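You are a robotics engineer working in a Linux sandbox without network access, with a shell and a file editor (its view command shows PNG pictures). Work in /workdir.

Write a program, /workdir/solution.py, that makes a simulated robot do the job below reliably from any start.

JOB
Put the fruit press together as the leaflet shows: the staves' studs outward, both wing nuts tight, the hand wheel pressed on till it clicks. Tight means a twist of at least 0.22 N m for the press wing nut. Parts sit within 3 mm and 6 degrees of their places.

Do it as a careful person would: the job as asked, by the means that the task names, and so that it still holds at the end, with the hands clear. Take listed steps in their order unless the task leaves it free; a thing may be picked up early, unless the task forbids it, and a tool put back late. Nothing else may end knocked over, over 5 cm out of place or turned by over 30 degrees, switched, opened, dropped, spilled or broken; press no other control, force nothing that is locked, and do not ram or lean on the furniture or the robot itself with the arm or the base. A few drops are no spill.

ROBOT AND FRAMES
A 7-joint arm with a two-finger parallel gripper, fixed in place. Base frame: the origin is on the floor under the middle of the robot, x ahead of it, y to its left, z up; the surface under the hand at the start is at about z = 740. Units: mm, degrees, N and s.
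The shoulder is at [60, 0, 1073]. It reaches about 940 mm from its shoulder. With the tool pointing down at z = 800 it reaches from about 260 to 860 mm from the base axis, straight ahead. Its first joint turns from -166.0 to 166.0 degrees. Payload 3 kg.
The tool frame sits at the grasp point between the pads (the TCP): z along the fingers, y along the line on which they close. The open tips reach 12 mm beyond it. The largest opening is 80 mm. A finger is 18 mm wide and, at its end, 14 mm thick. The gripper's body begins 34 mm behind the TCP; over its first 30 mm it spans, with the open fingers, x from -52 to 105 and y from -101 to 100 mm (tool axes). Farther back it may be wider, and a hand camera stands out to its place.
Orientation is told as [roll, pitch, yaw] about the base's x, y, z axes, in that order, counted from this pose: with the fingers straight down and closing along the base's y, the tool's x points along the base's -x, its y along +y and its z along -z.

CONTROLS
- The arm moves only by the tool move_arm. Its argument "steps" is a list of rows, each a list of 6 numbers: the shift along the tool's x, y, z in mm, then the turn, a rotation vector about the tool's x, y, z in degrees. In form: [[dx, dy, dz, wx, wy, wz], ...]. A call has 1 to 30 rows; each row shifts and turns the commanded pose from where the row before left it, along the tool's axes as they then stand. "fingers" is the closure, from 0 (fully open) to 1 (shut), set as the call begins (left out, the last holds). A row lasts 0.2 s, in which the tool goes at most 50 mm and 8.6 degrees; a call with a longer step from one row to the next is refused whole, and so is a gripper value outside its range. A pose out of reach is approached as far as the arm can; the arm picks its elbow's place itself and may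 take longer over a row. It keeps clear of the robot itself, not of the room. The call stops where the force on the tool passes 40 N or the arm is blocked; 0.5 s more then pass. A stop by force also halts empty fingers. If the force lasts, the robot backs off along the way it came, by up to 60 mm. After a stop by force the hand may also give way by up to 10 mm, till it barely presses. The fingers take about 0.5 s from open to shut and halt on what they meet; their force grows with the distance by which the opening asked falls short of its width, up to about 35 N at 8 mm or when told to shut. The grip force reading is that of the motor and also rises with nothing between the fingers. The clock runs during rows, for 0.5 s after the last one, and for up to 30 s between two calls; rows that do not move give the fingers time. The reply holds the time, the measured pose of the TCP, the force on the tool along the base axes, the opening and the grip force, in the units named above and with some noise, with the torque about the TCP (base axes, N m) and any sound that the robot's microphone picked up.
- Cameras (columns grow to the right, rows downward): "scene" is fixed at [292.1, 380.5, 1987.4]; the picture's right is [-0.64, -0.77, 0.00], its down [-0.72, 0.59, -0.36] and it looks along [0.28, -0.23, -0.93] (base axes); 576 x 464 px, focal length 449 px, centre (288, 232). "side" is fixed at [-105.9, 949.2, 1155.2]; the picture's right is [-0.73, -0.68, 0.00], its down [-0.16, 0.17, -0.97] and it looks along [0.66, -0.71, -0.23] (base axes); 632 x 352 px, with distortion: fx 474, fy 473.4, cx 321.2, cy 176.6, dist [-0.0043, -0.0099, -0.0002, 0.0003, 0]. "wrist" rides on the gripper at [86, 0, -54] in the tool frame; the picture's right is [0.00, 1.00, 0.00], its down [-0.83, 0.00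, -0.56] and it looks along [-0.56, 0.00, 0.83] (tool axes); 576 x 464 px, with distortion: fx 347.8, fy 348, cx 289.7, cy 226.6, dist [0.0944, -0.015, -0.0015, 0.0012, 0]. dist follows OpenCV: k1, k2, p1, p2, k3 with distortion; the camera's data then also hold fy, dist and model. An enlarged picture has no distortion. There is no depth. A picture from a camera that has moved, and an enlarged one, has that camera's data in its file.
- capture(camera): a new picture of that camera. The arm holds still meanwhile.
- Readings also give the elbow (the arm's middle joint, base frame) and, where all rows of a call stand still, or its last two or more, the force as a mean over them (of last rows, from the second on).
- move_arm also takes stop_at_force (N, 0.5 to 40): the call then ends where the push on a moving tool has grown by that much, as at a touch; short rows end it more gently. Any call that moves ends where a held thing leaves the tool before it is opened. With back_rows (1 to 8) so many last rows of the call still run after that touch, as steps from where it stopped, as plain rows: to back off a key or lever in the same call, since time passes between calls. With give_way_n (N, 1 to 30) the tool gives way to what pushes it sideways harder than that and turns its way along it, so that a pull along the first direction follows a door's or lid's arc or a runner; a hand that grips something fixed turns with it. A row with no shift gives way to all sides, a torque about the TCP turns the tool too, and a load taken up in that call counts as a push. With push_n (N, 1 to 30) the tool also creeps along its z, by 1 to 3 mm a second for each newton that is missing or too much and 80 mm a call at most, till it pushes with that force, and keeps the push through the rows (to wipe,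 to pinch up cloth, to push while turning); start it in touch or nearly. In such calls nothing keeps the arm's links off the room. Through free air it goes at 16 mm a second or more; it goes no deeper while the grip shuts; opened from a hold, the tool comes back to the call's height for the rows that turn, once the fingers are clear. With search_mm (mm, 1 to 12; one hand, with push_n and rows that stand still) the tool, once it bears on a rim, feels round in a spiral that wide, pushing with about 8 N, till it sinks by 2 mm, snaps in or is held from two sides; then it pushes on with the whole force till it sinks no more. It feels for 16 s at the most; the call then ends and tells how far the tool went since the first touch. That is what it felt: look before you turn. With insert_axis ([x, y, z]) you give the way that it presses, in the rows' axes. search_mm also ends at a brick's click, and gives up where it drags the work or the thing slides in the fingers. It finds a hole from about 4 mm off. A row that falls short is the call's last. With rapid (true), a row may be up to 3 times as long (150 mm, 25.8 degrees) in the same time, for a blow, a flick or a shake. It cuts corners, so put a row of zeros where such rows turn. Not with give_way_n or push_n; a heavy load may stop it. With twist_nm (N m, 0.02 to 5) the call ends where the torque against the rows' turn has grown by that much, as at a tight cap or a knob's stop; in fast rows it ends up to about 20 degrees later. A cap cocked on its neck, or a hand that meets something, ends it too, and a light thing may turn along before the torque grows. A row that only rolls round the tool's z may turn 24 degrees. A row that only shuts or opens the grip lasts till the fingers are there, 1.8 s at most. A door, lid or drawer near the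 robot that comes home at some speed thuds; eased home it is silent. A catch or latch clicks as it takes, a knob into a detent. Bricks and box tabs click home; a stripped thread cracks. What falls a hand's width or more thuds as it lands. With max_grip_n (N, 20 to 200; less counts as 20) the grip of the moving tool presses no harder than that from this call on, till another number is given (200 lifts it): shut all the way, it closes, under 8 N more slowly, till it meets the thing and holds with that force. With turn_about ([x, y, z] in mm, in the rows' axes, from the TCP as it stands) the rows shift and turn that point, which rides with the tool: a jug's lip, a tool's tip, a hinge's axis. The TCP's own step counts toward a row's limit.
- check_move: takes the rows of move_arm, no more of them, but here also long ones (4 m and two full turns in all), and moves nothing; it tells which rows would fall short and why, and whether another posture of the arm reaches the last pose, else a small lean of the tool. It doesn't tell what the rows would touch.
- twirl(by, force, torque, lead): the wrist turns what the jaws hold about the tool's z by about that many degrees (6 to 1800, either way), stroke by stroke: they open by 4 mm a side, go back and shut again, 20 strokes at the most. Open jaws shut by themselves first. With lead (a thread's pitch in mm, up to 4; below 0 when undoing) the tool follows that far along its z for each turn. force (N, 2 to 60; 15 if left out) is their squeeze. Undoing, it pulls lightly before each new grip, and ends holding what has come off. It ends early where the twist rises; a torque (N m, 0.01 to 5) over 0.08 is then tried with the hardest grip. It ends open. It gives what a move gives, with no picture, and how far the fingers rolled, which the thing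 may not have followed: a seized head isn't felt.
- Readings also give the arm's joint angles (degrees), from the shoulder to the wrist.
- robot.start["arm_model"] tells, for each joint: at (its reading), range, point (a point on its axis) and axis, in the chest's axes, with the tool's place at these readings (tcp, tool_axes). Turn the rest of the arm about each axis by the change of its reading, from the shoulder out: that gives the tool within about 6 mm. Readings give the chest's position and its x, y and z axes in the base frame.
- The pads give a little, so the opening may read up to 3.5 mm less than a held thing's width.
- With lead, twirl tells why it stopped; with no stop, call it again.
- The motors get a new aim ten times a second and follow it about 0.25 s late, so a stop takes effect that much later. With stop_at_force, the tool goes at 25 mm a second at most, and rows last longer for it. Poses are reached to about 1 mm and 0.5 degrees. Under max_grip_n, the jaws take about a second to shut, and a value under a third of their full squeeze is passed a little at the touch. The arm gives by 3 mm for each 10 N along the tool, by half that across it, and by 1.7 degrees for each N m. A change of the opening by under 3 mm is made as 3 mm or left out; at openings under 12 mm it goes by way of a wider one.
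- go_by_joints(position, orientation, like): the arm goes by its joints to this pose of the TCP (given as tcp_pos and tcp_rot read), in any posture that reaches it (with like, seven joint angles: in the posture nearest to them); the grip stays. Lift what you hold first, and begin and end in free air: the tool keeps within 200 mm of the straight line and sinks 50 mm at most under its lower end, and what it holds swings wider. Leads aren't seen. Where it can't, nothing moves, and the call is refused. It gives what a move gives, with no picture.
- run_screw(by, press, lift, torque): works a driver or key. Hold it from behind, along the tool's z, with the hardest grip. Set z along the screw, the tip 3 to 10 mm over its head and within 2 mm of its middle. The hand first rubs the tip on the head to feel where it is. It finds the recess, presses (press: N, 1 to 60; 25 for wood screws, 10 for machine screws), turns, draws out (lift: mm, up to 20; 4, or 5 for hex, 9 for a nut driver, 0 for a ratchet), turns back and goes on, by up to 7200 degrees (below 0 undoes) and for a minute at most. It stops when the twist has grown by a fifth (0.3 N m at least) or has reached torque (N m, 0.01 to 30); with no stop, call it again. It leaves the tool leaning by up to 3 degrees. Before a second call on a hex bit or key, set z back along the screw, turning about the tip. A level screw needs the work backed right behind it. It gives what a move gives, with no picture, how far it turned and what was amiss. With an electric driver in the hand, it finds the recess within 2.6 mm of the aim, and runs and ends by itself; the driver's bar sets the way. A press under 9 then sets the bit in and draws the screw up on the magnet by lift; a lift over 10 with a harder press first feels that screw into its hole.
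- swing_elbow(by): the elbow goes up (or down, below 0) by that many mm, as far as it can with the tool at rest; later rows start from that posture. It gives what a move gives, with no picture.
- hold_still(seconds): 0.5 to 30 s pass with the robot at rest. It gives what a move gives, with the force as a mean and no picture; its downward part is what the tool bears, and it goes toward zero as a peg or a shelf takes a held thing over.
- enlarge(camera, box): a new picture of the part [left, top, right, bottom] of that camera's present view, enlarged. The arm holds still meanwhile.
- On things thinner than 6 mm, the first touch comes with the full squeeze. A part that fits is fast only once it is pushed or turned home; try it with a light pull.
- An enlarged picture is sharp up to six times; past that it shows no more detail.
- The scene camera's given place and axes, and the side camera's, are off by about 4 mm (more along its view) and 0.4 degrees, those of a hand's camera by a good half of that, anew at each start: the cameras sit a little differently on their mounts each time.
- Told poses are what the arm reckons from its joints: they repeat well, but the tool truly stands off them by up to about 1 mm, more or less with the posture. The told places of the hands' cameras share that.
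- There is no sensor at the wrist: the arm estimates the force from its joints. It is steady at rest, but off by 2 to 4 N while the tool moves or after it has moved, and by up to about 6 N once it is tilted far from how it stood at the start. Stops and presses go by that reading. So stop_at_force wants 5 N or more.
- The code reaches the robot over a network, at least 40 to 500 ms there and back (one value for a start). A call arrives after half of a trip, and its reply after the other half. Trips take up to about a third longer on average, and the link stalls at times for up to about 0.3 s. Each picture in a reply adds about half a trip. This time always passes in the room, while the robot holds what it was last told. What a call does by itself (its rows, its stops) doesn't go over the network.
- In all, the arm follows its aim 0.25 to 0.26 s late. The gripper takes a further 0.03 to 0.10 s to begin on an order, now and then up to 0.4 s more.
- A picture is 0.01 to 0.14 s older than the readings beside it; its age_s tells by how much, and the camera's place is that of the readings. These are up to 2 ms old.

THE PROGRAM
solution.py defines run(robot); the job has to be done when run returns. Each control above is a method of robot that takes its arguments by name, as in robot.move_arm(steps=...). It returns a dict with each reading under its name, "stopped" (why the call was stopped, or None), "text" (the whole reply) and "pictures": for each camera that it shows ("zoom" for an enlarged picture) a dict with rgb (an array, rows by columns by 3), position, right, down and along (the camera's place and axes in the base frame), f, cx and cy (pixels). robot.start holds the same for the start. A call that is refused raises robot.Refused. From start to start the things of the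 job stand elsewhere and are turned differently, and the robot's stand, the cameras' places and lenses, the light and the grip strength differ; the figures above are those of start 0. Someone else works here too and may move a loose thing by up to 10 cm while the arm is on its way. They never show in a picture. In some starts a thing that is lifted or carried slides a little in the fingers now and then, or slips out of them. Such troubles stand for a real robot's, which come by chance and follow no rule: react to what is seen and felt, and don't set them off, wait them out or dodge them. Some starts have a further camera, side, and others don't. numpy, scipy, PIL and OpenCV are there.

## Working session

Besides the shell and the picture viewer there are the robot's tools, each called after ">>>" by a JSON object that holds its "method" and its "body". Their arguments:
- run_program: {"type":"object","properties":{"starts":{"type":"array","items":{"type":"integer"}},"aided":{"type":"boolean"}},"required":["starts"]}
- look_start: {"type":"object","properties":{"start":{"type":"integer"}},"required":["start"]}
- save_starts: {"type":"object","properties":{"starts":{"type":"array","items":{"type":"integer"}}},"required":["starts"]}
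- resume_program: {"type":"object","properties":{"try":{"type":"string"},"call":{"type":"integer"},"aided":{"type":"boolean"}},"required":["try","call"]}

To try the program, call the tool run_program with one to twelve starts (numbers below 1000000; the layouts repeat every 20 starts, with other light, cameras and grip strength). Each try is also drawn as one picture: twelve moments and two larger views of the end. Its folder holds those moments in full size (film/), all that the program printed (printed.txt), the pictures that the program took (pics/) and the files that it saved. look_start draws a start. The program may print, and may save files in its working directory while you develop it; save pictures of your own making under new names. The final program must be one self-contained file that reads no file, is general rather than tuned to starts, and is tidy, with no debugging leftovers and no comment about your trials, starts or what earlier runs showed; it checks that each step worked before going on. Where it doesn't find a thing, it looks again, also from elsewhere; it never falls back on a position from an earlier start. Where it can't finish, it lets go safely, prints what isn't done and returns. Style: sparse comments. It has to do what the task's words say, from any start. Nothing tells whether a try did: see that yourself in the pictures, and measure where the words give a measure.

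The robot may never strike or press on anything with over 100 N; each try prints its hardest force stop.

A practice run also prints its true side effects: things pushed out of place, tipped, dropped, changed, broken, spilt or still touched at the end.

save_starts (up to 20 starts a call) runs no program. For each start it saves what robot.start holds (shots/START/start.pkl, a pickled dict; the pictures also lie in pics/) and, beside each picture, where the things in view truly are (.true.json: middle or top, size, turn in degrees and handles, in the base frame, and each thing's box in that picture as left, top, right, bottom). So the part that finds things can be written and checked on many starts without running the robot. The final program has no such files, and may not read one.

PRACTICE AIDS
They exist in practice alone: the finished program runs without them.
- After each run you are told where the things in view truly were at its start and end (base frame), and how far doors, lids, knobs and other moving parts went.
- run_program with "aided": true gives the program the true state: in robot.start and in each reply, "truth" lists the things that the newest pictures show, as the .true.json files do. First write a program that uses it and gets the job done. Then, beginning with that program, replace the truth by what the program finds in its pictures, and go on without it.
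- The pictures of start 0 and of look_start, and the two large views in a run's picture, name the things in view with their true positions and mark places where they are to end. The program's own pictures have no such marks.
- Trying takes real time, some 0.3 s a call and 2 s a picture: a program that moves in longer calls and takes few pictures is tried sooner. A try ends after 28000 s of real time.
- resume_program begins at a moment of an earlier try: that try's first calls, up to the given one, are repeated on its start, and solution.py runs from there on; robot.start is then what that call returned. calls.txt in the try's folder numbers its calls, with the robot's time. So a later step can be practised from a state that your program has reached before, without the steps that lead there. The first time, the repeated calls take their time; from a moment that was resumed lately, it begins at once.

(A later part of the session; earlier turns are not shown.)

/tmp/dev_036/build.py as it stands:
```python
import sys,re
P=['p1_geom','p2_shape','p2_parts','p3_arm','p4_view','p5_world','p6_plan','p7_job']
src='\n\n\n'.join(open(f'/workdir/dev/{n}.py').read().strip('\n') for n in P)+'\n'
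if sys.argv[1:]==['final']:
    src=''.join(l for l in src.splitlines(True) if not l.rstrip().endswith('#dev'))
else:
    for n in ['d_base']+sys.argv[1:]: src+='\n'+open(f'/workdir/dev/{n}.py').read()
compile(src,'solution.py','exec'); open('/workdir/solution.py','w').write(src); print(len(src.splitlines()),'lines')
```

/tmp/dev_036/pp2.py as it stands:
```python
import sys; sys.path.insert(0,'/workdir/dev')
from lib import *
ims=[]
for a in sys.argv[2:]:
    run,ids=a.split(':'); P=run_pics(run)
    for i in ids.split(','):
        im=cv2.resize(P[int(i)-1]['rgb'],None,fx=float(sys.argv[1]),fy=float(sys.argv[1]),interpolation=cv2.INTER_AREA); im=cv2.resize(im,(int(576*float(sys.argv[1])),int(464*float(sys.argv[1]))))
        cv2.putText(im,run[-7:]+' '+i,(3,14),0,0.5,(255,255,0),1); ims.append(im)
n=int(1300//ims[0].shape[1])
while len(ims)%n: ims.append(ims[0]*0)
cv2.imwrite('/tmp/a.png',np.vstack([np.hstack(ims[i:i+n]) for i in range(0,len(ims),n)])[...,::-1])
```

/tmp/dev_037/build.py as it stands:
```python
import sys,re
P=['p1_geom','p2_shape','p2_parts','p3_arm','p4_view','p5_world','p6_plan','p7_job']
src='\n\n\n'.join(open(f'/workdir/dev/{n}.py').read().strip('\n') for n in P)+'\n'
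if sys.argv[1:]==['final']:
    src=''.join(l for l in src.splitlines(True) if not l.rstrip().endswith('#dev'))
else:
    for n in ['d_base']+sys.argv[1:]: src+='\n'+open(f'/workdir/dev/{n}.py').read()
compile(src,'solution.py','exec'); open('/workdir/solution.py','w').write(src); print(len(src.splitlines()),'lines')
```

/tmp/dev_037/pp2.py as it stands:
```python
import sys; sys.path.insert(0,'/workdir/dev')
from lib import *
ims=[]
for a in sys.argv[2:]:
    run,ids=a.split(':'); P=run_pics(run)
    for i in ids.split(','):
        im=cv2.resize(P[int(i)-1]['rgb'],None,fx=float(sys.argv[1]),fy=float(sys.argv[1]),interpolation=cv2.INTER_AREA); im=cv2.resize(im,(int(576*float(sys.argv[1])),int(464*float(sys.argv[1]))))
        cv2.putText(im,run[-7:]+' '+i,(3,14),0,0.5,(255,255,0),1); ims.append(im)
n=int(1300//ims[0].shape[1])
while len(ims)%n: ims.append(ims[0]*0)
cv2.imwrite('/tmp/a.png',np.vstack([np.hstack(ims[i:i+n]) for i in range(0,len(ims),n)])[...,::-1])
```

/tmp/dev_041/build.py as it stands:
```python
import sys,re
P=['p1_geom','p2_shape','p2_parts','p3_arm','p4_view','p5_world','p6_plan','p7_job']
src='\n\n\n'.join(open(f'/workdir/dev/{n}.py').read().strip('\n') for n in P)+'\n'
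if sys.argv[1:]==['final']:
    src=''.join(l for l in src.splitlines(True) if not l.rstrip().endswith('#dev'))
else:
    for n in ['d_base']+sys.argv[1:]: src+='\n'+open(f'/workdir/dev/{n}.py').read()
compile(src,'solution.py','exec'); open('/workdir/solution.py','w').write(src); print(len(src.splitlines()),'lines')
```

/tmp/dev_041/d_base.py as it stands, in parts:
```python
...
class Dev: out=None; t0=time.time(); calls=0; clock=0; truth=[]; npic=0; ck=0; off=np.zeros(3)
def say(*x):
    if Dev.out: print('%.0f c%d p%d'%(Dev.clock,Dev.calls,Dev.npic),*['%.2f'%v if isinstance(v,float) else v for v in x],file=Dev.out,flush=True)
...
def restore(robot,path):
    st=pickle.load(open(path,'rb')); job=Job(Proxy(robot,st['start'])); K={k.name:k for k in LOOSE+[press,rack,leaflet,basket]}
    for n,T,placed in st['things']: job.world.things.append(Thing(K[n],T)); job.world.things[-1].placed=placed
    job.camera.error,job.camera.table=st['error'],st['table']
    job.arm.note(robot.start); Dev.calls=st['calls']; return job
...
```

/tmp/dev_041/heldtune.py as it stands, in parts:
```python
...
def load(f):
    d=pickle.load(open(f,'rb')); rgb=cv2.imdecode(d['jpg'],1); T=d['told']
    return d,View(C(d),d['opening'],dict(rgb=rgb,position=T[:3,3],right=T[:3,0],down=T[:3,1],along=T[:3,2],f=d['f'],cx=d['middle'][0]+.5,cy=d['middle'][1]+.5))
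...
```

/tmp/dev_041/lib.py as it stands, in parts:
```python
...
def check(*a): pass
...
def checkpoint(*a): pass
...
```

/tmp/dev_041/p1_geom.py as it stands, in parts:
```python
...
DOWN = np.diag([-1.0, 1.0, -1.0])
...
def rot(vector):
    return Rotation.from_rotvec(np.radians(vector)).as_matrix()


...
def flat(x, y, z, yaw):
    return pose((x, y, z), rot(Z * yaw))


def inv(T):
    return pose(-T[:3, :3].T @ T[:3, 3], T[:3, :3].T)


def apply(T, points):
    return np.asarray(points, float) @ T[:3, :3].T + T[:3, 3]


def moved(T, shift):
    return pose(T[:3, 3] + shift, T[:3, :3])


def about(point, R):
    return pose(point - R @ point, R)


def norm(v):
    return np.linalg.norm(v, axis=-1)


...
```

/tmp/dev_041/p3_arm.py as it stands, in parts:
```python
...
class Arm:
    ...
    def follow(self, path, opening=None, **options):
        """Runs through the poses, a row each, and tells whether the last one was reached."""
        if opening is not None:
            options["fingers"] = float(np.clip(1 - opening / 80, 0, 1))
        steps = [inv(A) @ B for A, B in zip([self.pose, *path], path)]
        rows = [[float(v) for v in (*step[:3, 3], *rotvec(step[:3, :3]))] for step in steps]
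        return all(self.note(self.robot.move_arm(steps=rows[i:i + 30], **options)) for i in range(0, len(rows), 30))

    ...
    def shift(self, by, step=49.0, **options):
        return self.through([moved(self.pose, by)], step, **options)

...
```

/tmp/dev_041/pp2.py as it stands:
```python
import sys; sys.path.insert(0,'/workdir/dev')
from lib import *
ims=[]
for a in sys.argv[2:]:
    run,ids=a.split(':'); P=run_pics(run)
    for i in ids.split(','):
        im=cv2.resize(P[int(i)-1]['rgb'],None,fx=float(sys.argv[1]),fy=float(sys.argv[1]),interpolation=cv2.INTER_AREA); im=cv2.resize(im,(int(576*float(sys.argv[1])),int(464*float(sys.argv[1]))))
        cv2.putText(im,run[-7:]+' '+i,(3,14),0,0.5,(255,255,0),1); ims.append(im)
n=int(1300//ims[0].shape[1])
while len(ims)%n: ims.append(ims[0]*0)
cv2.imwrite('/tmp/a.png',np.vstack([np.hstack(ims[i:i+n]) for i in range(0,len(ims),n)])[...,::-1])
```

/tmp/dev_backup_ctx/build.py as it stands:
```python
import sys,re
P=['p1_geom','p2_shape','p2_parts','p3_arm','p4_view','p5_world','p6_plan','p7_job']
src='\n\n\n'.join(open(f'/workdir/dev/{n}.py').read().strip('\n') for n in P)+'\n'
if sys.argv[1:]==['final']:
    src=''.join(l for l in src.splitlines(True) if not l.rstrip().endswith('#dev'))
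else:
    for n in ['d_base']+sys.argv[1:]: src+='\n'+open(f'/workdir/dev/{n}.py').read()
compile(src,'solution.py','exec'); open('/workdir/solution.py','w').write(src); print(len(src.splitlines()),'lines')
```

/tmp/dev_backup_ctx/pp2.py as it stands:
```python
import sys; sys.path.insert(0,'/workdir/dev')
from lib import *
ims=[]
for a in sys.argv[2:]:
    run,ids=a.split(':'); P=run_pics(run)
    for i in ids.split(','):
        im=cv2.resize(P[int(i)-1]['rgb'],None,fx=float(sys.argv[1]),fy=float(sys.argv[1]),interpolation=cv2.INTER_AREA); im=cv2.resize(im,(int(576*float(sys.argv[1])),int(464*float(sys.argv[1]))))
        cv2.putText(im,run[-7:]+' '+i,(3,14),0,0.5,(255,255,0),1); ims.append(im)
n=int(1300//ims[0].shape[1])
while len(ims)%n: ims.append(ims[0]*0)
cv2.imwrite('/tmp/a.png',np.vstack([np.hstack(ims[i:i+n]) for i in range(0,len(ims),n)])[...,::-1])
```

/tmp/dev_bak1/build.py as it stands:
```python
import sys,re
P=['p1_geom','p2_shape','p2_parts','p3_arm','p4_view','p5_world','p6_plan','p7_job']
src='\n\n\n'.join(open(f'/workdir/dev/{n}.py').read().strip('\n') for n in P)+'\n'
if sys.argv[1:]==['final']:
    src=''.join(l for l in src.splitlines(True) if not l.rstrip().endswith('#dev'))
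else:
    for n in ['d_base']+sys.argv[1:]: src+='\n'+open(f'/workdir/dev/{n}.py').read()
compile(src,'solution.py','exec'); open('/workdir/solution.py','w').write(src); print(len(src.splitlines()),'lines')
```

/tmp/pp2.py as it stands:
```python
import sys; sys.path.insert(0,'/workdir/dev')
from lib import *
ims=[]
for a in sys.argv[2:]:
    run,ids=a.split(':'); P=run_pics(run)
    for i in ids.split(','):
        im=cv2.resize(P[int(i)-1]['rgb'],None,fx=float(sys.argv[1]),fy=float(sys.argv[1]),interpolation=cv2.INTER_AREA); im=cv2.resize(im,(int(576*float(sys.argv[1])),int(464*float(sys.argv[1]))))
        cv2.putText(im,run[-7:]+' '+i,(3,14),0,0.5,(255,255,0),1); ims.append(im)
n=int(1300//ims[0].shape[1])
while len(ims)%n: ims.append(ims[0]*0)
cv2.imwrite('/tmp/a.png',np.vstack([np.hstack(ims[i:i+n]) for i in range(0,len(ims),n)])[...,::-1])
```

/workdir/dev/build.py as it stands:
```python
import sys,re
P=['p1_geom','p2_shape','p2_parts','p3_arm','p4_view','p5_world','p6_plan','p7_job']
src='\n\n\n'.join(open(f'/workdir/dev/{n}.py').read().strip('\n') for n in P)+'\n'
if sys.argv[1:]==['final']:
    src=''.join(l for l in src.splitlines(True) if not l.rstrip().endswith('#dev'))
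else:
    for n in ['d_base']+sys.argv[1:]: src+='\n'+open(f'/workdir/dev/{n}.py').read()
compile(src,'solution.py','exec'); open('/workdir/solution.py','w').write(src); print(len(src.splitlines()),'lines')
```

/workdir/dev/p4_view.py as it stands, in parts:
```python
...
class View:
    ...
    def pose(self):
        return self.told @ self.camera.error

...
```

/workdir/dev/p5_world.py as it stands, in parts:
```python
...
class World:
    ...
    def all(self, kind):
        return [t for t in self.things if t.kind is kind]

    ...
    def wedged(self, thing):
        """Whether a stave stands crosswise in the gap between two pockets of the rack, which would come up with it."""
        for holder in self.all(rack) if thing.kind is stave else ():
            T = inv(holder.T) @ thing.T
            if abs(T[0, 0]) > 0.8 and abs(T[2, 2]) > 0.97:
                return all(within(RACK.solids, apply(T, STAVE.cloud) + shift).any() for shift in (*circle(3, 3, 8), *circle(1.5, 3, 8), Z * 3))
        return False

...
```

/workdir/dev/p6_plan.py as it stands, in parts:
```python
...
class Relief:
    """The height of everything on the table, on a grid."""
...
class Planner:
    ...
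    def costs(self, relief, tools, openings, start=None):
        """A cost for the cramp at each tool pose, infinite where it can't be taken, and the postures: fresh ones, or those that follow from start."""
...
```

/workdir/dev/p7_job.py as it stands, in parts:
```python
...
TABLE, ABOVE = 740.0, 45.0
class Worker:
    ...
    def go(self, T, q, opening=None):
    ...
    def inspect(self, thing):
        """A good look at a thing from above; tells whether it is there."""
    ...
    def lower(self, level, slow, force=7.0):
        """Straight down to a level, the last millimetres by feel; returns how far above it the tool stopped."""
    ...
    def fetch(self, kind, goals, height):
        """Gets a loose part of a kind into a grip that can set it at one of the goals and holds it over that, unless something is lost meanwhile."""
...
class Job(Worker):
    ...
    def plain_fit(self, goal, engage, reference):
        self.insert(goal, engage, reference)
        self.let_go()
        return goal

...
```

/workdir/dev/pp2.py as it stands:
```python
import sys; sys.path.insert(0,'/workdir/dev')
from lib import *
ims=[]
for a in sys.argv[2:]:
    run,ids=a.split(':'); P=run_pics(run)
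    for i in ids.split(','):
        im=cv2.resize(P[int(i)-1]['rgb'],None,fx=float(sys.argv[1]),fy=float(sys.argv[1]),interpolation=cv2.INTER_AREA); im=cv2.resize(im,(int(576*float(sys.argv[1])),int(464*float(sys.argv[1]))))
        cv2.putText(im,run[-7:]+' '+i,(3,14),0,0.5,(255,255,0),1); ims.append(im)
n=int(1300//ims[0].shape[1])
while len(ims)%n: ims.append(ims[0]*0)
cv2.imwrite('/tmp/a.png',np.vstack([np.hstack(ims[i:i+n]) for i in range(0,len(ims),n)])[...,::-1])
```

```bash
cd /workdir; python3 - <<'E'
import json,glob
for s in (14,):
    for f in sorted(glob.glob(f'shots/{s}/pics/*.true.json'))[:1]:
        d=json.load(open(f)); d=d['things'] if isinstance(d,dict) else d
        for t in d:
            if 'stave' in t['name'] or 'rack' in t['name']: print({k:v for k,v in t.items() if k not in ('box',)})
E
grep -n "refit stave" runs/042_start34/log.txt | tail -3; ls runs/042_start34/pics | tail -3
```

```text
{'name': 'stave ring', 'centre': [376.0, -140.0, 751.0], 'size': [142.0, 142.0, 22.0], 'yaw': -18.0, 'tilt': 0, 'foot_top_z': [740.0, 762.0]}
{'name': 'basket stave', 'centre': [432.0, 309.0, 746.0], 'size': [36.0, 14.0, 100.0], 'yaw': 57.0, 'tilt': 86, 'foot_top_z': [735.0, 756.0]}
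{'name': 'basket stave', 'centre': [681.0, 278.0, 766.0], 'size': [36.0, 14.0, 100.0], 'yaw': -21.0, 'tilt': 94, 'foot_top_z': [748.0, 784.0]}
{'name': 'basket stave', 'centre': [473.0, 452.0, 746.0], 'size': [36.0, 14.0, 100.0], 'yaw': -66.0, 'tilt': 86, 'foot_top_z': [735.0, 756.0]}
{'name': 'basket stave', 'centre': [532.0, -20.0, 746.0], 'size': [36.0, 14.0, 100.0], 'yaw': 4.0, 'tilt': 86, 'foot_top_z': [735.0, 756.0]}
{'name': 'basket stave', 'centre': [816.0, 437.0, 746.0], 'size': [36.0, 14.0, 100.0], 'yaw': 31.0, 'tilt': 86, 'foot_top_z': [735.0, 756.0]}
{'name': 'basket stave', 'centre': [610.0, 439.0, 799.0], 'size': [36.0, 14.0, 100.0], 'yaw': 0.0, 'tilt': 0, 'foot_top_z': [749.0, 849.0]}
{'name': 'basket stave', 'centre': [441.0, 73.0, 746.0], 'size': [36.0, 14.0, 100.0], 'yaw': -14.0, 'tilt': 86, 'foot_top_z': [735.0, 756.0]}
{'name': 'basket stave', 'centre': [530.0, 110.0, 746.0], 'size': [36.0, 14.0, 100.0], 'yaw': 151.0, 'tilt': 86, 'foot_top_z': [735.0, 756.0]}
348:1271 c576 p142 refit stave 0.73 [ 0.1 -0.   0.3] 0.13
361:1321 c595 p151 refit stave 0.72 [-0.1  0.1  0.1] 0.04
374:1371 c614 p160 refit stave 0.74 [-0.1 -0.  -0.1] 0.10
662_wrist.png
664_zoom.json
664_zoom.png
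```

```bash
cd /workdir; python3 dev/pp2.py 1 042_start34:142,151,160; sed -n 1,40p runs/038_start14/log.txt | cut -c1-160; echo; sed -n 1,36p runs/039_start14/log.txt | cut -c1-160;  echo; sed -n 1,30p runs/040_start14/log.txt | cut -c1-160
```

```text
21 c16 p8 survey 0.87 8.93 [('press', 0), ('leaflet', 0.66), ('basket', 0.56), ('rack', 0.6), ('sleeve', 0.71), ('sleeve', 0.69), ('yoke', 0.68), ('ring', 0.62)
60 c22 p11 press 0.68 [690.4  99.3 740. ] [ 0.   0.  -0.1] [ 1.7 -2.  -0.4] [-0.3  0.1 -0.2]
60 c22 p11 JAMMED [610.3 443.8 799.6]
66 c24 p12 refit stave 0.81 [-0.1 -0.4  0.4] 1.15
66 c24 p12 orient [80.3 14.8 56.6 97. ] 0.5
66 c24 p12 MOVE stave [610.3 438.8 800. ] cost 5.0 w 9 G [11.8  0.  90.2] [-0.5  0.  -0.9] z [ 0.5  0.  -0.9] -> [ 391.4 -432.   740. ] [0. 0. 1.]
72 c27 p13 refit stave 0.73 [0.5 0.4 0.2] 0.89
72 c27 p13 orient [117.1  68.3  23.6  42.4] 1.0
72 c27 p13    truth stave err [0.4 0.1 0.2] tilt 0.2/0 yaw -0.1
76 c29 p13 down [-0.3 -0.7 -0.2] [ 1.  -0.2  0.3] False
77 c30 p13 gripped 8.20 9 47.20 [ 0.  -0.7  0.8]
79 c31 p13 pry [-1.4  0.6  1.1] [-0.12, -0.46, 0.04] 8.60
80 c33 p14 pry [-1.3  0.2  1.7] [-0.1, -0.44, -0.14] 8.60
82 c35 p15 pry [-3.3 -0.9  0.7] [0.06, -0.69, -0.08] 8.60
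84 c37 p16 pry [-5.6 -0.2 12.8] [-0.43, -0.97, -0.1] 8.60
86 c40 p18 pried [-0.5  0.9 -6.9]
95 c42 p18    TEXT move_arm heard: thud, thud, thud
95 c43 p19 in hand stave 0.66 [ 0.9 -0.3  1.1] [ 0.6 -0.  -0.6]  66 62 65 50 66 55
95 c43 p19    truth stave err [-0.7 -0.3  3. ] tilt 1.6/3 yaw -0.1
97 c45 p19    TEXT move_arm stopped in row 1: the force on the tool passed its limit at 42 N (the readings are from after the stop); the commanded pose is now t
98 c46 p19 lower 13.87 [-0.1  0.7 -4.6] True
102 c49 p19 END 248.17 cpu 41.27 MB 178

21 c16 p8 survey 0.87 8.93 [('press', 0), ('leaflet', 0.67), ('basket', 0.56), ('rack', 0.58), ('sleeve', 0.66), ('sleeve', 0.65), ('yoke', 0.69), ('ring', 0.62
61 c22 p11 press 0.68 [690.3  99.2 740. ] [ 0.   0.  -0.1] [ 1.7 -2.  -0.4] [-0.3  0.1 -0.2]
61 c22 p11 JAMMED [610.2 443.6 798.9]
66 c24 p12 refit stave 0.80 [-0.1 -0.2  0.4] 0.78
66 c24 p12 orient [80.2 13.8 56.6 96.8] 0.5
72 c26 p13 refit sleeve 0.81 [ 1.   0.1 -0.9] 1.05
72 c26 p13 MOVE sleeve [716.3 334.8 810.4] cost 6.0 w 22 G [  0.   0. 117.] [ 0.  0. -1.] z [ 0.  0. -1.] -> [ 389.8 -455.5  740.1] [0. 0. 1.]
76 c29 p14 refit sleeve 0.46 [-0.   0.1 -0.2] 0.21
76 c29 p14    truth sleeve err [ 1.5  0.1 -0.1] tilt 0.8/0 yaw -84.4
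79 c31 p14 down [-0.2 -0.5  0.5] [0.8 0.8 0.3] False
80 c32 p14 gripped 21.80 22 47.00 [-0.1  1.1  0.7]
88 c38 p15 in hand sleeve 0.67 [-0.  -0.5  0.1] [0.2 0.9 0.1]  66 67 59 51 66 59
88 c38 p15    truth sleeve err [-0.6 -1.8 -1.2] tilt 0.6/1 yaw -83.9
90 c40 p15 lower 1.16 [-0.8 -0.6  1.2] False
93 c42 p15 MOVE stave [610.1 439.  800. ] cost 21.4 w 36 G [ 0.  14.1 77.9] [ 0.  -0.6 -0.8] z [-0.   0.7 -0.8] -> [364.3 621.1 740.1] [0. 0. 1.]
101 c47 p16 refit stave 0.72 [-0.4  0.8  0.1] 0.82
101 c47 p16 orient [120.7  17.8  22.2  42.9] 1.0
101 c47 p16    truth stave err [-0.1  0.1  0.1] tilt 0.6/0 yaw -0.1
106 c49 p16 down [ 0.1 -0.3 -0.5] [-1.8 -0.4  0.3] False
107 c50 p16 gripped 34.70 36 46.60 [-1.1 -1.   0.6]
109 c51 p16 pry [-4.9 -0.6 12.2] [0.06, -0.08, 0.27] 35.10
110 c53 p17 pry [-6.7  1.8 17.3] [-0.01, -0.6, 0.03] 35.50
112 c55 p18    TEXT move_arm stopped in row 3: the held thing left the tool; the commanded pose is now the measured one
112 c55 p18 TROUBLE a part slipped
112 c55 p18 END 247.35 cpu 41.47 MB 176

0 c2 p2 start [ 0.  -0.7  0.8] [0.04, -0.05, 0.16] 8.20 [598.  440.8 839.2] [([610.0, 438.0, 799.0], 0)] [([715.0, 435.0, 810.0], 0), ([715.0, 335.0, 810.0], 0)
78 c5 p4 up [-1.3 -0.3 -4.5] [0.29, 0.27, 0.07] 8.60 [598.1 440.4 845.4] [([609.0, 439.0, 805.0], 1)] [([716.0, 434.0, 814.0], 2), ([715.0, 334.0, 812.0], 2)]
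104 c8 p6 held [-1.5  0.2 -2.6] [0.03, -0.13, 0.13] 8.20 [598.5 440.8 846. ] [([610.0, 438.0, 806.0], 0)] [([717.0, 434.0, 812.0], 3), ([717.0, 334.0, 812.0], 3
130 c11 p8 held [-1.4  0.1 -2.7] [0.02, -0.15, 0.12] 8.20 [598.6 440.8 846. ] [([610.0, 438.0, 806.0], 0)] [([717.0, 434.0, 811.0], 2), ([717.0, 334.0, 811.0], 
156 c14 p10 held [-1.3  0.  -2.7] [0.0, -0.14, 0.11] 8.20 [598.6 440.8 846. ] [([610.0, 438.0, 806.0], 0)] [([717.0, 434.0, 811.0], 2), ([717.0, 334.0, 811.0], 
182 c17 p12 held [-1.4  0.  -2.6] [0.01, -0.14, 0.1] 8.20 [598.5 440.8 846. ] [([610.0, 438.0, 806.0], 0)] [([717.0, 434.0, 811.0], 2), ([716.0, 334.0, 811.0], 
182 c17 p12 END 530.74 cpu 1.47 MB 91
```

View /tmp/a.png

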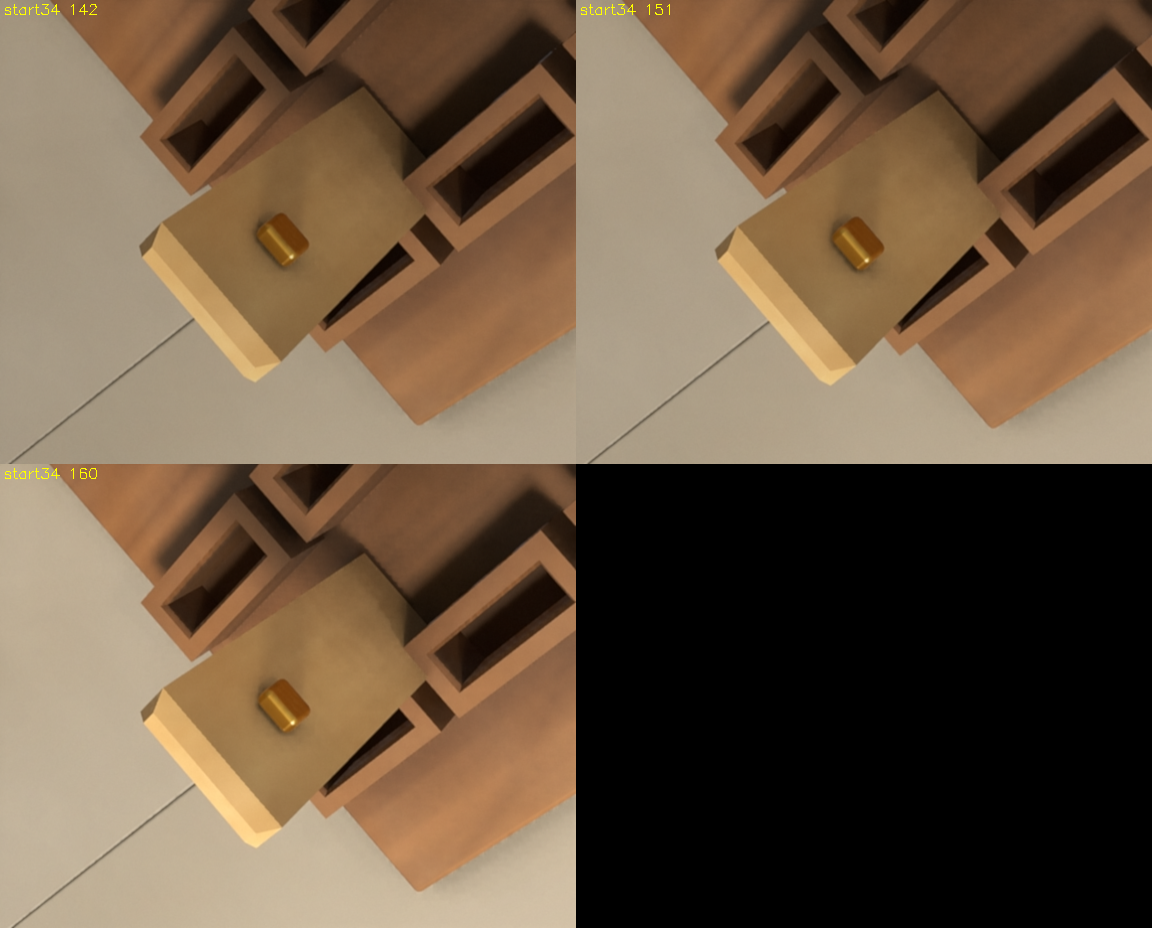

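```bash
cd /workdir; cat dev/p3_arm.py | sed -n 75,170p; cat dev/p5_world.py; sed -n 275,306p dev/p7_job.py
```

```text
    def track(self, q, path):
        """The postures in which the arm follows a path, or None where it can't."""
        postures = []
        for T in path:
            (q,), (ok,) = self.solve(q[None], T[None], 8)
            if not ok:
                return None
            postures.append(q)
        return np.array(postures)

    def balls(self, q):
        """Centres of the ARM_BALLS for rows of joint angles."""
        T, points, axes = self.forward(q)
        wrist, back, side = points[:, 4], axes[:, 4] * np.sign(((points[:, 3] - points[:, 4]) * axes[:, 4]).sum(1))[:, None], axes[:, 5]
        out = T[:, :3, 3] - 210 * T[:, :3, 2] - wrist
        return np.stack([wrist + back * b + side * s + out * o for b, s, o, _ in ARM_BALLS], axis=1)

    def strays(self, q, other):
        """How far apart the wrist and the forearm are in two postures."""
        return norm(np.subtract(*self.balls(np.array([q, other]))))[:5].max()


def tool_pose(reading):
    return pose(reading["tcp_pos"], Rotation.from_euler("xyz", reading["tcp_rot"], degrees=True).as_matrix() @ DOWN)


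class Arm:
    """Moves the tool by poses in the base frame, always from where it is measured to be."""

    def __init__(self, robot):
        self.robot = robot
        self.kin, self.width, self.heard = Kinematics(robot.start), None, []
        self.note(robot.start)

    def note(self, reply):
        self.reply, self.pose, self.opening = reply, tool_pose(reply), reply["opening"]
        self.q, self.force = np.array(reply["joint angles"], float), np.array(reply["force"], float)
        self.heard += [line for line in reply["text"].splitlines() if line.startswith("heard")]
        if self.width and self.opening < self.width - min(3.5, 0.6 * self.width):
            self.width = None
            raise Slip("a part slipped")
        self.stopped = bool(reply["stopped"])
        return not self.stopped and "out of reach" not in reply["text"]

    def follow(self, path, opening=None, **options):
        """Runs through the poses, a row each, and tells whether the last one was reached."""
        if opening is not None:
            options["fingers"] = float(np.clip(1 - opening / 80, 0, 1))
        steps = [inv(A) @ B for A, B in zip([self.pose, *path], path)]
        rows = [[float(v) for v in (*step[:3, 3], *rotvec(step[:3, :3]))] for step in steps]
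        return all(self.note(self.robot.move_arm(steps=rows[i:i + 30], **options)) for i in range(0, len(rows), 30))

    def through(self, poses, step=49.0, **options):
        return self.follow([T for A, B in zip([self.pose, *poses], poses) for T in line(A, B, step, 8.5)], **options)

    def shift(self, by, step=49.0, **options):
        return self.through([moved(self.pose, by)], step, **options)

    def home_in(self, T, tip):
        """Brings the tool to T, and then a point that rides with it exactly over its place, sinking with each correction."""
        self.through([moved(T, Z * 2)], step=12)
        for lift in (1, 0):
            miss = apply(T, tip) - apply(self.pose, tip)
            say("home", miss, gap(self.pose, T)[1]) #dev
            if norm(miss[:2]) < 0.4:
                break
            self.shift(miss + Z * lift)

    def roll(self, by):
        """Turns the tool about its z axis."""
        n = int(abs(by) / 23) + 1
        return self.note(self.robot.move_arm(steps=[[0, 0, 0, 0, 0, float(by / n)]] * n))

    def rolled(self, centre):
        return heading((inv(centre) @ self.pose)[:, 0])

    def jump(self, T, q):
        angles = Rotation.from_matrix(T[:3, :3] @ DOWN).as_euler("xyz", degrees=True)
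        try:
            return self.note(self.robot.go_by_joints(position=T[:3, 3].tolist(), orientation=angles.tolist(), like=q.tolist()))
        except self.robot.Refused:
            return False

    def travel(self, T, q):
        """Goes by the joints, in legs so nearly straight that the arm takes no other way."""
        tools = self.kin.forward(np.linspace(self.q, q, 9))[0]
        places = tools[:, :3, 3]
        if norm(places - np.linspace(places[0], places[-1], 9)).max() > 150 or places[:, 2].min() < places[[0, -1], 2].min() - 35:
            return self.travel(tools[4], (self.q + q) / 2) and self.travel(T, q)
        return self.jump(T, q)

    def grip(self, opening):
        """Sets the fingers; a stop by force halts them, so it is then asked again."""
        self.width = None
        if not any(self.follow([self.pose], opening, max_grip_n=60) for _ in range(4)):
            raise Blocked("the fingers are held up")
# ---------------------------------------------------------------- what stands where

UPRIGHT = np.eye(4)
END_FOR_END = about(Z * 50, rot(X * 180))
ON_TABLE, ANYHOW = (12, 12, 1.5, 0.3, 0.3, 10), (12, 12, 12, 15, 15, 15)
LEVELS = (0, 12, 26, 38, 50, 62, 78, 142, 193)  # on which a dropped part may come to lie


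def lying(length, height, roll=0):
    return pose((0, length / 2, height)) @ turn(X * 90) @ turn(Z * roll)


class Kind:
    """rests lists the poses in which it may be found, each with the turn after which it looks the same.

    least and near are the matches that count as a find from afar and from close by; rolls are turns in which it may come to rest,
    and leans those of its first rest after a fall."""

    def __init__(self, name, shape, count, rests, doubt=ON_TABLE, least=0.4, near=0.3, rolls=(0,), leans=()):
        self.name, self.shape, self.count, self.rests, self.rolls = name, shape, count, rests, [turn(Z * roll) for roll in rolls]
        self.doubt, self.least, self.near = doubt, least, near
        fallen = [about(apply(rests[0][0], shape.centre), rot(lean)) @ rests[0][0] for lean in leans]
        self.perches = [(moved(T, Z * (level - apply(T, shape.hull.corners)[:, 2].min())), 360) for T in fallen for level in LEVELS]


def tilts(*angles):
    return [X * angle for angle in angles]


press = Kind("press", PRESS, 1, [(UPRIGHT, 360)])
leaflet = Kind("leaflet", LEAFLET, 1, [])
basket = Kind("basket", BASKET, 1, [])
rack = Kind("rack", RACK, 1, [(UPRIGHT, 360)], least=0.33)
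sleeve = Kind("sleeve", SLEEVE, 2, [(lying(125, 11), 180), (pose(Z * 4), 1)], (12, 12, 6, 4, 4, 10), 0.33, leans=tilts(0, 18, 36, 54, 72))
yoke = Kind("yoke", YOKE, 1, [(UPRIGHT, 180)], leans=tilts(0, 25, 70, 110) + [Y * 20])
ring = Kind("ring", RING, 1, [(UPRIGHT, 45)], least=0.45, leans=tilts(0, 18, 36, 55))
hoop = Kind("hoop", HOOP, 1, [(UPRIGHT, 180)], leans=tilts(0, 18, 36, 55) + [Y * 18, Y * 36])
wheel = Kind("hand wheel", WHEEL, 1, [(UPRIGHT, 90)], least=0.33, leans=tilts(0, 25, 50, 80, 140, 180))
stave = Kind("stave", STAVE, 8, [(lying(100, z), 180) for z in (6, 20, 31)] + [(lying(100, 18, 90), 180), (pose(Z * 3), 180)], ANYHOW, 0.33, 0.42,
             leans=tilts(0, 18, 36, 54, 72, -90) + [Y * 50, Y * 90])
nut = Kind("wing nut", NUT, 2, [(lying(25, 9), 360), (UPRIGHT, 180)], (8, 8, 4, 10, 10, 10), 0.33, rolls=(0, 16, -16), leans=tilts(0, -45, -90, 35) + [Y * 45])
LOOSE = [sleeve, yoke, ring, hoop, wheel, stave, nut]


class Thing:
    def __init__(self, kind, T):
        self.kind, self.shape, self.T = kind, kind.shape, T
        self.placed = self.known = False
        self.doubt, self.views, self.failed, self.trail = kind.doubt, [], [], []

    @property
    def centre(self):
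        return apply(self.T, self.shape.centre)

    @property
    def rest(self):
        """The pose to grip it by: a nut that has rolled onto one wing is taken as if it lay level, but lower down."""
        if self.kind is not nut or abs(self.T[2, 2]) > 0.5:
            return self.T
        roll = np.degrees(np.arctan(self.T[2, 0] / self.T[2, 1]))
        return moved(self.T @ turn(Z * -roll), Z * -min(1.8, abs(roll) / 8))


def stud_sign(T, views, others):
    """Up to 1 if brass shows where a stave's stud should be, down to -1 if it doesn't, and 0 if that place is hidden."""
    points, brass = apply(T, block((-3, 0, 3), (7, 8.2), (71.5, 74, 76))), []
    for view in views:
        shown = view.shows(points) & ~STAVE.hides(T, points, view.eye, STAVE.tinted)
        for shape, place in others:
            shown &= ~shape.hides(place, points, view.eye)
        u, v = view.project(points[shown])[0].round().astype(int).T
        brass += list(view.camera.tinted(view.rgb[v, u], "brass"))
    return np.clip(3 * np.sum(brass) - len(brass), -len(brass), len(brass)) / max(len(brass), 14)


class World:
    def __init__(self, table):
        self.table = table
        self.things, self.ghosts, self.poor_eyes = [], [], []

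    def all(self, kind):
        return [t for t in self.things if t.kind is kind]

    def missing(self, kind):
        return kind.count - len(self.all(kind))

    def loose(self):
        return [t for t in self.things if t.kind in LOOSE and not t.placed]

    @contextlib.contextmanager
    def supposing(self, gone, added=()):
        real = self.things
        self.things = [t for t in real if t not in gone] + list(added)
        try:
            yield
        finally:
            self.things = real

    def around(self, point, reach, *leave):
        return [t for t in self.things if t not in leave and norm(t.centre - point) < reach + t.shape.radius]

    def screens(self, point, *leave):
        return [(t.shape, t.T) for t in self.around(point, 220, *leave) if t.kind not in (leaflet, basket)]

    def taken(self, shape, T):
        """Whether a pose sinks into the table or into something already known."""
        points = apply(T, shape.sparse)
        shared = points[:, 2] < self.table - 5
        for other in self.around(apply(T, shape.centre), shape.radius):
            local = apply(inv(other.T), points)
            shared |= within(other.shape.solids, local, -1.5)
            if other.kind is leaflet:
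                shared |= (local[:, 0] > 0) & (np.abs(local[:, 1]) < 205)
        return shared.mean() > 0.33

    def wedged(self, thing):
        """Whether a stave stands crosswise in the gap between two pockets of the rack, which would come up with it."""
        for holder in self.all(rack) if thing.kind is stave else ():
            T = inv(holder.T) @ thing.T
            if abs(T[0, 0]) > 0.8 and abs(T[2, 2]) > 0.97:
                return all(within(RACK.solids, apply(T, STAVE.cloud) + shift).any() for shift in (*circle(3, 3, 8), *circle(1.5, 3, 8), Z * 3))
        return False

    def seek(self, kind, views, middle, reach, least=0.0, fallen=False):
        """Adds the things of a kind that are missing and show in the views; tells whether all are there then."""
        middle, shape, least = np.array([*middle[:2], self.table]), kind.shape, max(least, kind.least)
        rests, doubt = (kind.rests + kind.perches, ANYHOW) if fallen else (kind.rests, kind.doubt)
        while wanted := self.missing(kind):
            known = [apply(t.T, (s.corners - s.centre) * (1.12 if t.kind is basket else 1) + s.centre)
                     for t in self.things if t.kind in (kind, basket, leaflet, yoke) for s in t.shape.solids]
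            guesses = [g for rest, period in rests for g in search(shape, rest, views, middle, reach, 2 * wanted + 3, (0, period), known)]
            guesses = [T for score, T in sorted(guesses, key=lambda g: -g[0]) if score > (0.15 if fallen else 0.25) and not self.taken(shape, T)]
            found = []
            for T in guesses[:6 * wanted + (40 if fallen else 6)]:
                centre = apply(T, shape.centre)
                if not any(q > 0.55 and norm(apply(F, shape.centre) - centre) < 15 for q, F in found):
                    T, quality = fit(shape, T, views, doubt, (9, 6, 3, 1.5, 1), self.screens(centre))
                    found.append((quality - sum(0.06 for ghost in self.ghosts if norm(ghost - apply(T, shape.centre)) < 12), T))
            found = [f for f in found if not self.taken(shape, f[1])]
            for quality, T in sorted(found, key=lambda f: -f[0]):
                if quality > max(least, 0.75 * max(q for q, _ in found)) and self.missing(kind) and not self.taken(shape, T):
                    self.things.append(Thing(kind, T))
                    self.things[-1].doubt = doubt
                    self.things[-1].q = quality #dev
                    if self.ghosts: say("FOUND", kind.name, "%.2f" % quality, fallen, self.things[-1].centre, T[:3, 2]); check(self.things[-1]) #dev
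            if self.missing(kind) == wanted:
                return False
        return True

    def refit(self, thing, view):
        """Follows a thing into a new view; tells whether it is still there."""
        self.follow_rack(view)
        shape, others = thing.shape, self.screens(thing.centre, thing)
        doubt = np.array(thing.doubt) * (0.4, 0.4, 0.25, 0.4, 0.4, 0.4)
        rolls = thing.kind.rolls + [END_FOR_END] * (thing.kind is stave and not thing.known)
        T, quality = max((fit(shape, thing.T @ roll, [view], doubt, (9, 6, 4, 2, 1), others) for roll in rolls), key=lambda f: f[1])
        say("refit", thing.kind.name, "%.2f" % quality, apply(T, shape.centre) - thing.centre, gap(T, thing.T)[1]) #dev
        if quality < thing.kind.near:
            self.poor_eyes.append(view.eye)
            return False
        thing.views = thing.views[-2:] * bool(norm(apply(T, shape.centre) - thing.centre) < 5) + [view]
        thing.T = fit(shape, T, thing.views, doubt, (1.5, 0.8), others)[0]
        if thing.kind is stave:
            self.orient(thing, others)
        if thing.kind is sleeve and thing.T[2, 2] < -0.05:
            thing.T = thing.T @ about(SLEEVE.centre, rot(X * 180))
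        thing.known = True
        self.settle(thing, view.eye)
        return True

    def follow_rack(self, view):
        """Notes if the rack has been nudged, together with whatever is on it."""
        for holder in self.all(rack):
            others = self.screens(holder.centre, holder)
            stays = fit(RACK, holder.T, [view], (1, 1, 1, 0.05, 0.05, 0.3), (2, 1), others)[1]
            T, quality = fit(RACK, holder.T, [view], (6, 6, 0.1, 0.05, 0.05, 2), (12, 9, 6, 3, 1.5, 1), others) if stays < 0.5 else (None, 0)
            if quality: say("rack", "%.2f %.2f" % (stays, quality), apply(T, RACK.centre) - holder.centre, gap(T, holder.T)[1]) #dev
            if quality > max(0.4, stays + 0.15):
                riders = [t for t in self.loose() if t.centre[2] > self.table + 11 and (np.abs(apply(inv(holder.T), t.centre) - RACK.centre)[:2] < (90, 110)).all()]
                shift = T @ inv(holder.T)
                for thing in [holder] + [t for t in riders if not t.known or t.kind is sleeve]:
                    thing.T = shift @ thing.T

    def settle(self, thing, eye):
        """Moves a thing along the line of sight onto the table if it all but touches it, and out of the press and the rack."""
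        ray, cloud = (eye - thing.centre) / (eye - thing.centre)[2], apply(thing.T, thing.shape.cloud)
        height = cloud[:, 2].min() - self.table
        for lift in np.arange(10.0) - height * (height < 3):
            if not any(within(t.shape.solids, apply(inv(t.T), cloud + ray * lift), 1.2).any() for t in self.all(press) + self.all(rack) if t is not thing):
                break
        else:
            lift = -height * (height < 3)
        thing.T = moved(thing.T, ray * lift)

    def orient(self, thing, others):
        """Tells a stave's top by its bevel, and its front by the stud."""
        trials = []
        for flip, bonus in (((0, 0, 0), 0.05 * thing.known), (X * 180, 0), (Y * 180, 0), (Z * 180, 0)):
            T, quality = fit(STAVE, thing.T @ about(Z * 50, rot(flip)), thing.views, ANYHOW, (2, 1, 0.6), others)
            sunk = max(0, self.table - 1 - apply(T, STAVE.hull.corners)[:, 2].min())
            trials.append((quality + bonus + 0.35 * stud_sign(T, thing.views, others) - 0.03 * sunk - 0.08 * (T[2, 2] < -0.95), T))
        thing.T = max(trials, key=lambda t: t[0])[1]
        say('orient', np.array([t[0] for t in trials]) * 100, stud_sign(thing.T, thing.views, others)) #dev

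    def seek_backdrop(self, kind, views):
        """The leaflet and the basket face the same way as the press."""
        base = self.all(press)[0].T
        facing = heading(base[:, 0])
        guesses = search(kind.shape, UPRIGHT, views, base[:3, 3], 700, 20, (facing - 12, facing + 14), eye=(-400, 0, 500))
        for score, T in guesses:
            if score > 0.2 and apply(inv(base), T[:3, 3])[0] > 120 and not self.taken(kind.shape, T):
                self.things.append(Thing(kind, T))
                self.things[-1].q = score #dev
                return


            except Blocked:
                thing = self.held
                self.lower(TABLE, 400, 6)
                self.let_go()
                thing.known = False
        elif self.held:
            self.recover()

    def drag(self, thing, move):
        """Slides a thing along the table."""
        arm, slide = self.arm, move.goal @ inv(thing.T)
        thing.trail.append(thing.centre)
        say("DRAG", thing.kind.name, thing.centre, "%.1f" % move.cost, "to", apply(slide, thing.centre), rotvec(slide[:3, :3])[2], move.tool[:3, 2], "y%.2f" % abs(move.tool[2, 1]), bool(move.grip)) #dev
        if move.grip:
            if self.take(thing, move):
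                arm.through([moved(slide @ arm.pose, Z)], 5, stop_at_force=18)
                self.let_go()
        else:
            self.go(moved(move.tool, Z * ABOVE), move.q, 0)
            if self.lower(move.tool[2, 3] - 6, 14, 5) < 12:
                arm.shift(Z * -2.5)
                start = arm.pose
                say("pressed", arm.force) #dev
                arm.through([slide @ moved(start, Z * -1.5)], 5, stop_at_force=22)
                say("dragged", arm.pose[:3, 3] - start[:3, 3], arm.force) #dev
                thing.T = arm.pose @ inv(start) @ thing.T
            arm.shift(Z * ABOVE)
        thing.views, thing.known = [], False

    def free_up(self, things, places=None, depth=2):
        """Does one thing that makes one of the things easier to take; tells whether there was anything to try."""
        planner = self.planner
```

```bash
cd /workdir; cat > dev/d_w.py <<'E'

def main(robot):
    job=Dev.job=restore(robot,'/workdir/runs/042_start34/ck184.pkl'); job.upset=False
    w,arm=job.world,job.arm
    holder=w.all(rack)[0]
    stuck=min(w.all(stave),key=lambda t:norm(t.centre-(610,439,799)))
    job.inspect(stuck); check(stuck)
    T=inv(holder.T)@stuck.T
    say('stuck in rack',T[:3,3],T[:3,0],w.wedged(stuck),holder.T[:3,3],holder.T[:3,0])
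    goals=[holder.T@flat(-65,y,8,yaw) for y in (28.45,85.35) for yaw in (90,270)]
    if job.fetch(stave,goals,30):
        other=job.held
        job.plain_fit(job.move.goal,20,holder)
        say('other',inv(holder.T)@other.T[:,3])
        other.known=False
        job.inspect(other); check(other)
        job.inspect(stuck); check(stuck)
        say('other',inv(holder.T)@other.T[:,3],other.T[:3,2],'stuck',inv(holder.T)@stuck.T[:,3])
        checkpoint(job)
E
python3 dev/build.py d_w; sed -n 183,186p runs/042_start34/calls.txt | cut -c1-150
```

```text
1979 lines
183 513.1 s move_arm
184 513.3 s enlarge
185 517.0 s move_arm
186 520.1 s go_by_joints
```

>>> {"method": "resume_program", "body": {"try": "042_start34", "call": 184, "aided": true}}

```text
start 34: the program ran to its end; ended at 556 s after 27 calls; force stops 0; side effects: none; picture: runs/043_start34/film.png
truly, at the start (base frame, mm): stave ring middle [376.0, -140.0, 751.0], turned -18.0 degrees; basket stave middle [432.0, 309.0, 746.0], turned 57.0 degrees; basket stave middle [681.0, 278.0, 766.0], turned -21.0 degrees; basket stave middle [473.0, 452.0, 746.0], turned -66.0 degrees; basket stave middle [532.0, -20.0, 746.0], turned 4.0 degrees; basket stave middle [816.0, 437.0, 746.0], turned 31.0 degrees; basket stave middle [610.0, 439.0, 799.0], turned 0.0 degrees; basket stave middle [441.0, 73.0, 746.0], turned -14.0 degrees; basket stave middle [530.0, 110.0, 746.0], turned 151.0 degrees; basket hoop middle [768.0, -144.0, 749.0], turned 149.0 degrees; press yoke middle [896.0, 170.0, 789.0], turned -105.0 degrees; post sleeve middle [715.0, 435.0, 810.0], turned -90.0 degrees; post sleeve middle [715.0, 335.0, 810.0], turned -90.0 degrees; press wing nut middle [620.0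, -156.0, 749.0], turned -116.0 degrees; press wing nut middle [467.0, -286.0, 749.0], turned 5.0 degrees; hand wheel middle [702.0, -383.0, 755.0], turned 86.0 degrees
truly, at the end (base frame, mm): stave ring middle [690.0, 100.0, 791.0], turned 0.0 degrees; basket stave middle [432.0, 309.0, 746.0], turned 57.0 degrees; basket stave middle [681.0, 277.0, 766.0], turned -21.0 degrees; basket stave middle [473.0, 452.0, 746.0], turned -66.0 degrees; basket stave middle [532.0, -20.0, 746.0], turned 4.0 degrees; basket stave middle [652.0, 469.0, 798.0], turned 89.0 degrees; basket stave middle [610.0, 439.0, 799.0], turned 0.0 degrees; basket stave middle [441.0, 73.0, 746.0], turned -14.0 degrees; basket stave middle [530.0, 110.0, 746.0], turned 151.0 degrees; basket hoop middle [768.0, -144.0, 749.0], turned 149.0 degrees; press yoke middle [896.0, 170.0, 789.0], turned -105.0 degrees; post sleeve middle [715.0, 435.0, 810.0], turned -90.0 degrees; post sleeve middle [391.0, -455.0, 802.0], turned -98.0 degrees; press wing nut middle [620.0, -156.0, 749.0], turned -116.0 degrees; press wing nut middle [467.0, -286.0, 749.0], turned 5.0 degrees; hand wheel middle [702.0, -383.0, 755.0], turned 86.0 degrees
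```

```bash
cd /workdir; cut -c1-170 runs/043_start34/log.txt | grep -v home; tail -2 runs/043_start34/calls.txt
```

```text
522 c188 p1 refit stave 0.73 [-0.8 -0.9 -0. ] 0.23
522 c188 p1 orient [89.4 46.9  5.6 72.5] 0.5
522 c188 p1    truth stave err [-0.2 -0.1  0.5] tilt 0.7/0 yaw 0.2
522 c188 p1 stuck in rack [-105.2   57.     8.6] [-1. -0. -0.] True [715.  384.5 740.5] [ 1. -0. -0.]
526 c190 p2 refit stave 0.82 [ 0.7 -0.2 -0.4] 0.18
526 c190 p2 orient [85.2 20.9 63.1 41.3] 0.00
526 c190 p2    truth stave err [0.3 0.1 0.1] tilt 0.6/0 yaw -0.2
526 c190 p2 MOVE stave [366.3 620.1 790.1] cost 2.2 w 9 G [ 3.7  0.  92.9] [ 0.2  0.  -1. ] z [ 0.2  0.  -1. ] -> [650.2 470.  749. ] [ 0. -0.  1.]
531 c193 p3 refit stave 0.78 [ 0.2 -0.3  0.1] 0.70
531 c193 p3 orient [121.7  25.3  30.8  40.1] 1.0
531 c193 p3    truth stave err [ 0.4 -0.2  0. ] tilt 0.1/0 yaw -0.2
534 c195 p3 down [-0.2  0.3 -1.2] [-0.6 -1.   1.1] False
536 c196 p3 gripped 9.00 9 36.10 [-0.5 -0.9  1.1]
542 c201 p4 in hand stave 0.78 [-0.3 -0.5 -0.8] [-0.2  0.  -1. ]  78 74 56 51 67 61 67
542 c201 p4    truth stave err [-0.1 -1.5  0.3] tilt 0.7/1 yaw 0.9
542 c201 p4 target rack 0.37 [ 0.6 -0.7 -0.2] [0. 0. 0.]
548 c205 p4 lower 0.89 [-0.7  0.1  1.4] False
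548 c205 p4 IN stave [ 0.2 -0.6 -0.2]
551 c207 p4 other [-64.8  84.8   7.8   1. ]
553 c209 p5 refit stave 0.80 [-0.1 -0.7  0.1] 0.81
553 c209 p5 orient [79.6 26.4 67.2 34.2] 0.00
553 c209 p5    truth stave err [ 0.5 -0.7  0.9] tilt 0.2/0 yaw 0.1
556 c211 p6 refit stave 0.74 [-0.2  0.   0. ] 0.04
556 c211 p6 orient [97.3 50.5  8.9 75.5] 0.5
556 c211 p6    truth stave err [-0.3 -0.2  0.6] tilt 0.7/0 yaw 0.3
556 c211 p6 other [-65.   83.7   7.9   1. ] [ 0. -0.  1.] stuck [-105.3   57.     8.6    1. ]
556 c211 p6 CHECKPOINT 211
556 c211 p6 END 94.51 cpu 5.78 MB 137
210 555.7 s go_by_joints
211 555.9 s enlarge
```

```bash
cd /workdir; cat > dev/d_w.py <<'E'

def state(job,tag):
    a=job.arm; r=job.robot.enlarge(camera='side',box=[0,0,632,352]) if 0 else job.robot.capture(camera='wrist')
    say(tag,'open',a.opening,'grip',a.reply['gripper_force'],'F',a.force,'M',a.reply['wrist_torque'],a.pose[:3,3],[(t['name'][-6:],t['centre'],t['tilt']) for t in Dev.truth if norm(np.array(t['centre'])-(640,450,800))<90])
def main(robot):
    job=Dev.job=restore(robot,'/workdir/runs/043_start34/ck211.pkl'); job.upset=False
    w,arm=job.world,job.arm
    holder=w.all(rack)[0]
    tools=[holder.T@pose((-92,64,8+100-6),rot(Z*yaw)@DOWN) for yaw in (90,270)]
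    cost,q=job.planner.costs(Relief(w),tools,[79,79]); say(cost)
    tool,q=tools[cost.argmin()],q[cost.argmin()]
    job.go(moved(tool,Z*ABOVE),q,80)
    job.lower(tool[2,3],25)
    state(job,'down')
    arm.follow([arm.pose]*3,0,max_grip_n=200); state(job,'shut')
    arm.follow([arm.pose]*10); state(job,'wait')
    axis=holder.T[:3,1]
    for k in range(5):
        pivot=apply(arm.pose,Z*10)+holder.T[:3,0]*arm.opening/2
        arm.follow([moved(about(pivot,rot(axis*2))@arm.pose,Z*-1.0)]*3); state(job,'turn')
    arm.follow([arm.pose]*4,80); state(job,'opened')
    arm.shift(Z*ABOVE); state(job,'up')
E
python3 dev/build.py d_w
```

```text
1982 lines
```

>>> {"method": "resume_program", "body": {"try": "043_start34", "call": 211, "aided": true}}

```text
start 34: the program ran to its end; ended at 587 s after 23 calls; force stops 0; side effects: none; picture: runs/044_start34/film.png
truly, at the start (base frame, mm): stave ring middle [376.0, -140.0, 751.0], turned -18.0 degrees; basket stave middle [432.0, 309.0, 746.0], turned 57.0 degrees; basket stave middle [681.0, 278.0, 766.0], turned -21.0 degrees; basket stave middle [473.0, 452.0, 746.0], turned -66.0 degrees; basket stave middle [532.0, -20.0, 746.0], turned 4.0 degrees; basket stave middle [816.0, 437.0, 746.0], turned 31.0 degrees; basket stave middle [610.0, 439.0, 799.0], turned 0.0 degrees; basket stave middle [441.0, 73.0, 746.0], turned -14.0 degrees; basket stave middle [530.0, 110.0, 746.0], turned 151.0 degrees; basket hoop middle [768.0, -144.0, 749.0], turned 149.0 degrees; press yoke middle [896.0, 170.0, 789.0], turned -105.0 degrees; post sleeve middle [715.0, 435.0, 810.0], turned -90.0 degrees; post sleeve middle [715.0, 335.0, 810.0], turned -90.0 degrees; press wing nut middle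 [620.0, -156.0, 749.0], turned -116.0 degrees; press wing nut middle [467.0, -286.0, 749.0], turned 5.0 degrees; hand wheel middle [702.0, -383.0, 755.0], turned 86.0 degrees
truly, at the end (base frame, mm): stave ring middle [690.0, 100.0, 791.0], turned 0.0 degrees; basket stave middle [432.0, 309.0, 746.0], turned 57.0 degrees; basket stave middle [686.0, 279.0, 758.0], turned -22.0 degrees; basket stave middle [473.0, 452.0, 746.0], turned -66.0 degrees; basket stave middle [532.0, -20.0, 746.0], turned 4.0 degrees; basket stave middle [658.0, 471.0, 798.0], turned 91.0 degrees; basket stave middle [619.0, 440.0, 800.0], turned 1.0 degrees; basket stave middle [441.0, 73.0, 746.0], turned -14.0 degrees; basket stave middle [530.0, 110.0, 746.0], turned 151.0 degrees; basket hoop middle [768.0, -144.0, 749.0], turned 149.0 degrees; press yoke middle [896.0, 170.0, 789.0], turned -105.0 degrees; post sleeve middle [716.0, 437.0, 810.0], turned -88.0 degrees; post sleeve middle [391.0, -455.0, 802.0], turned -98.0 degrees; press wing nut middle [620.0, -156.0, 749.0], turned -116.0 degrees; press wing nut middle [467.0, -286.0, 749.0], turned 5.0 degrees; hand wheel middle [702.0, -383.0, 755.0], turned 86.0 degrees
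```

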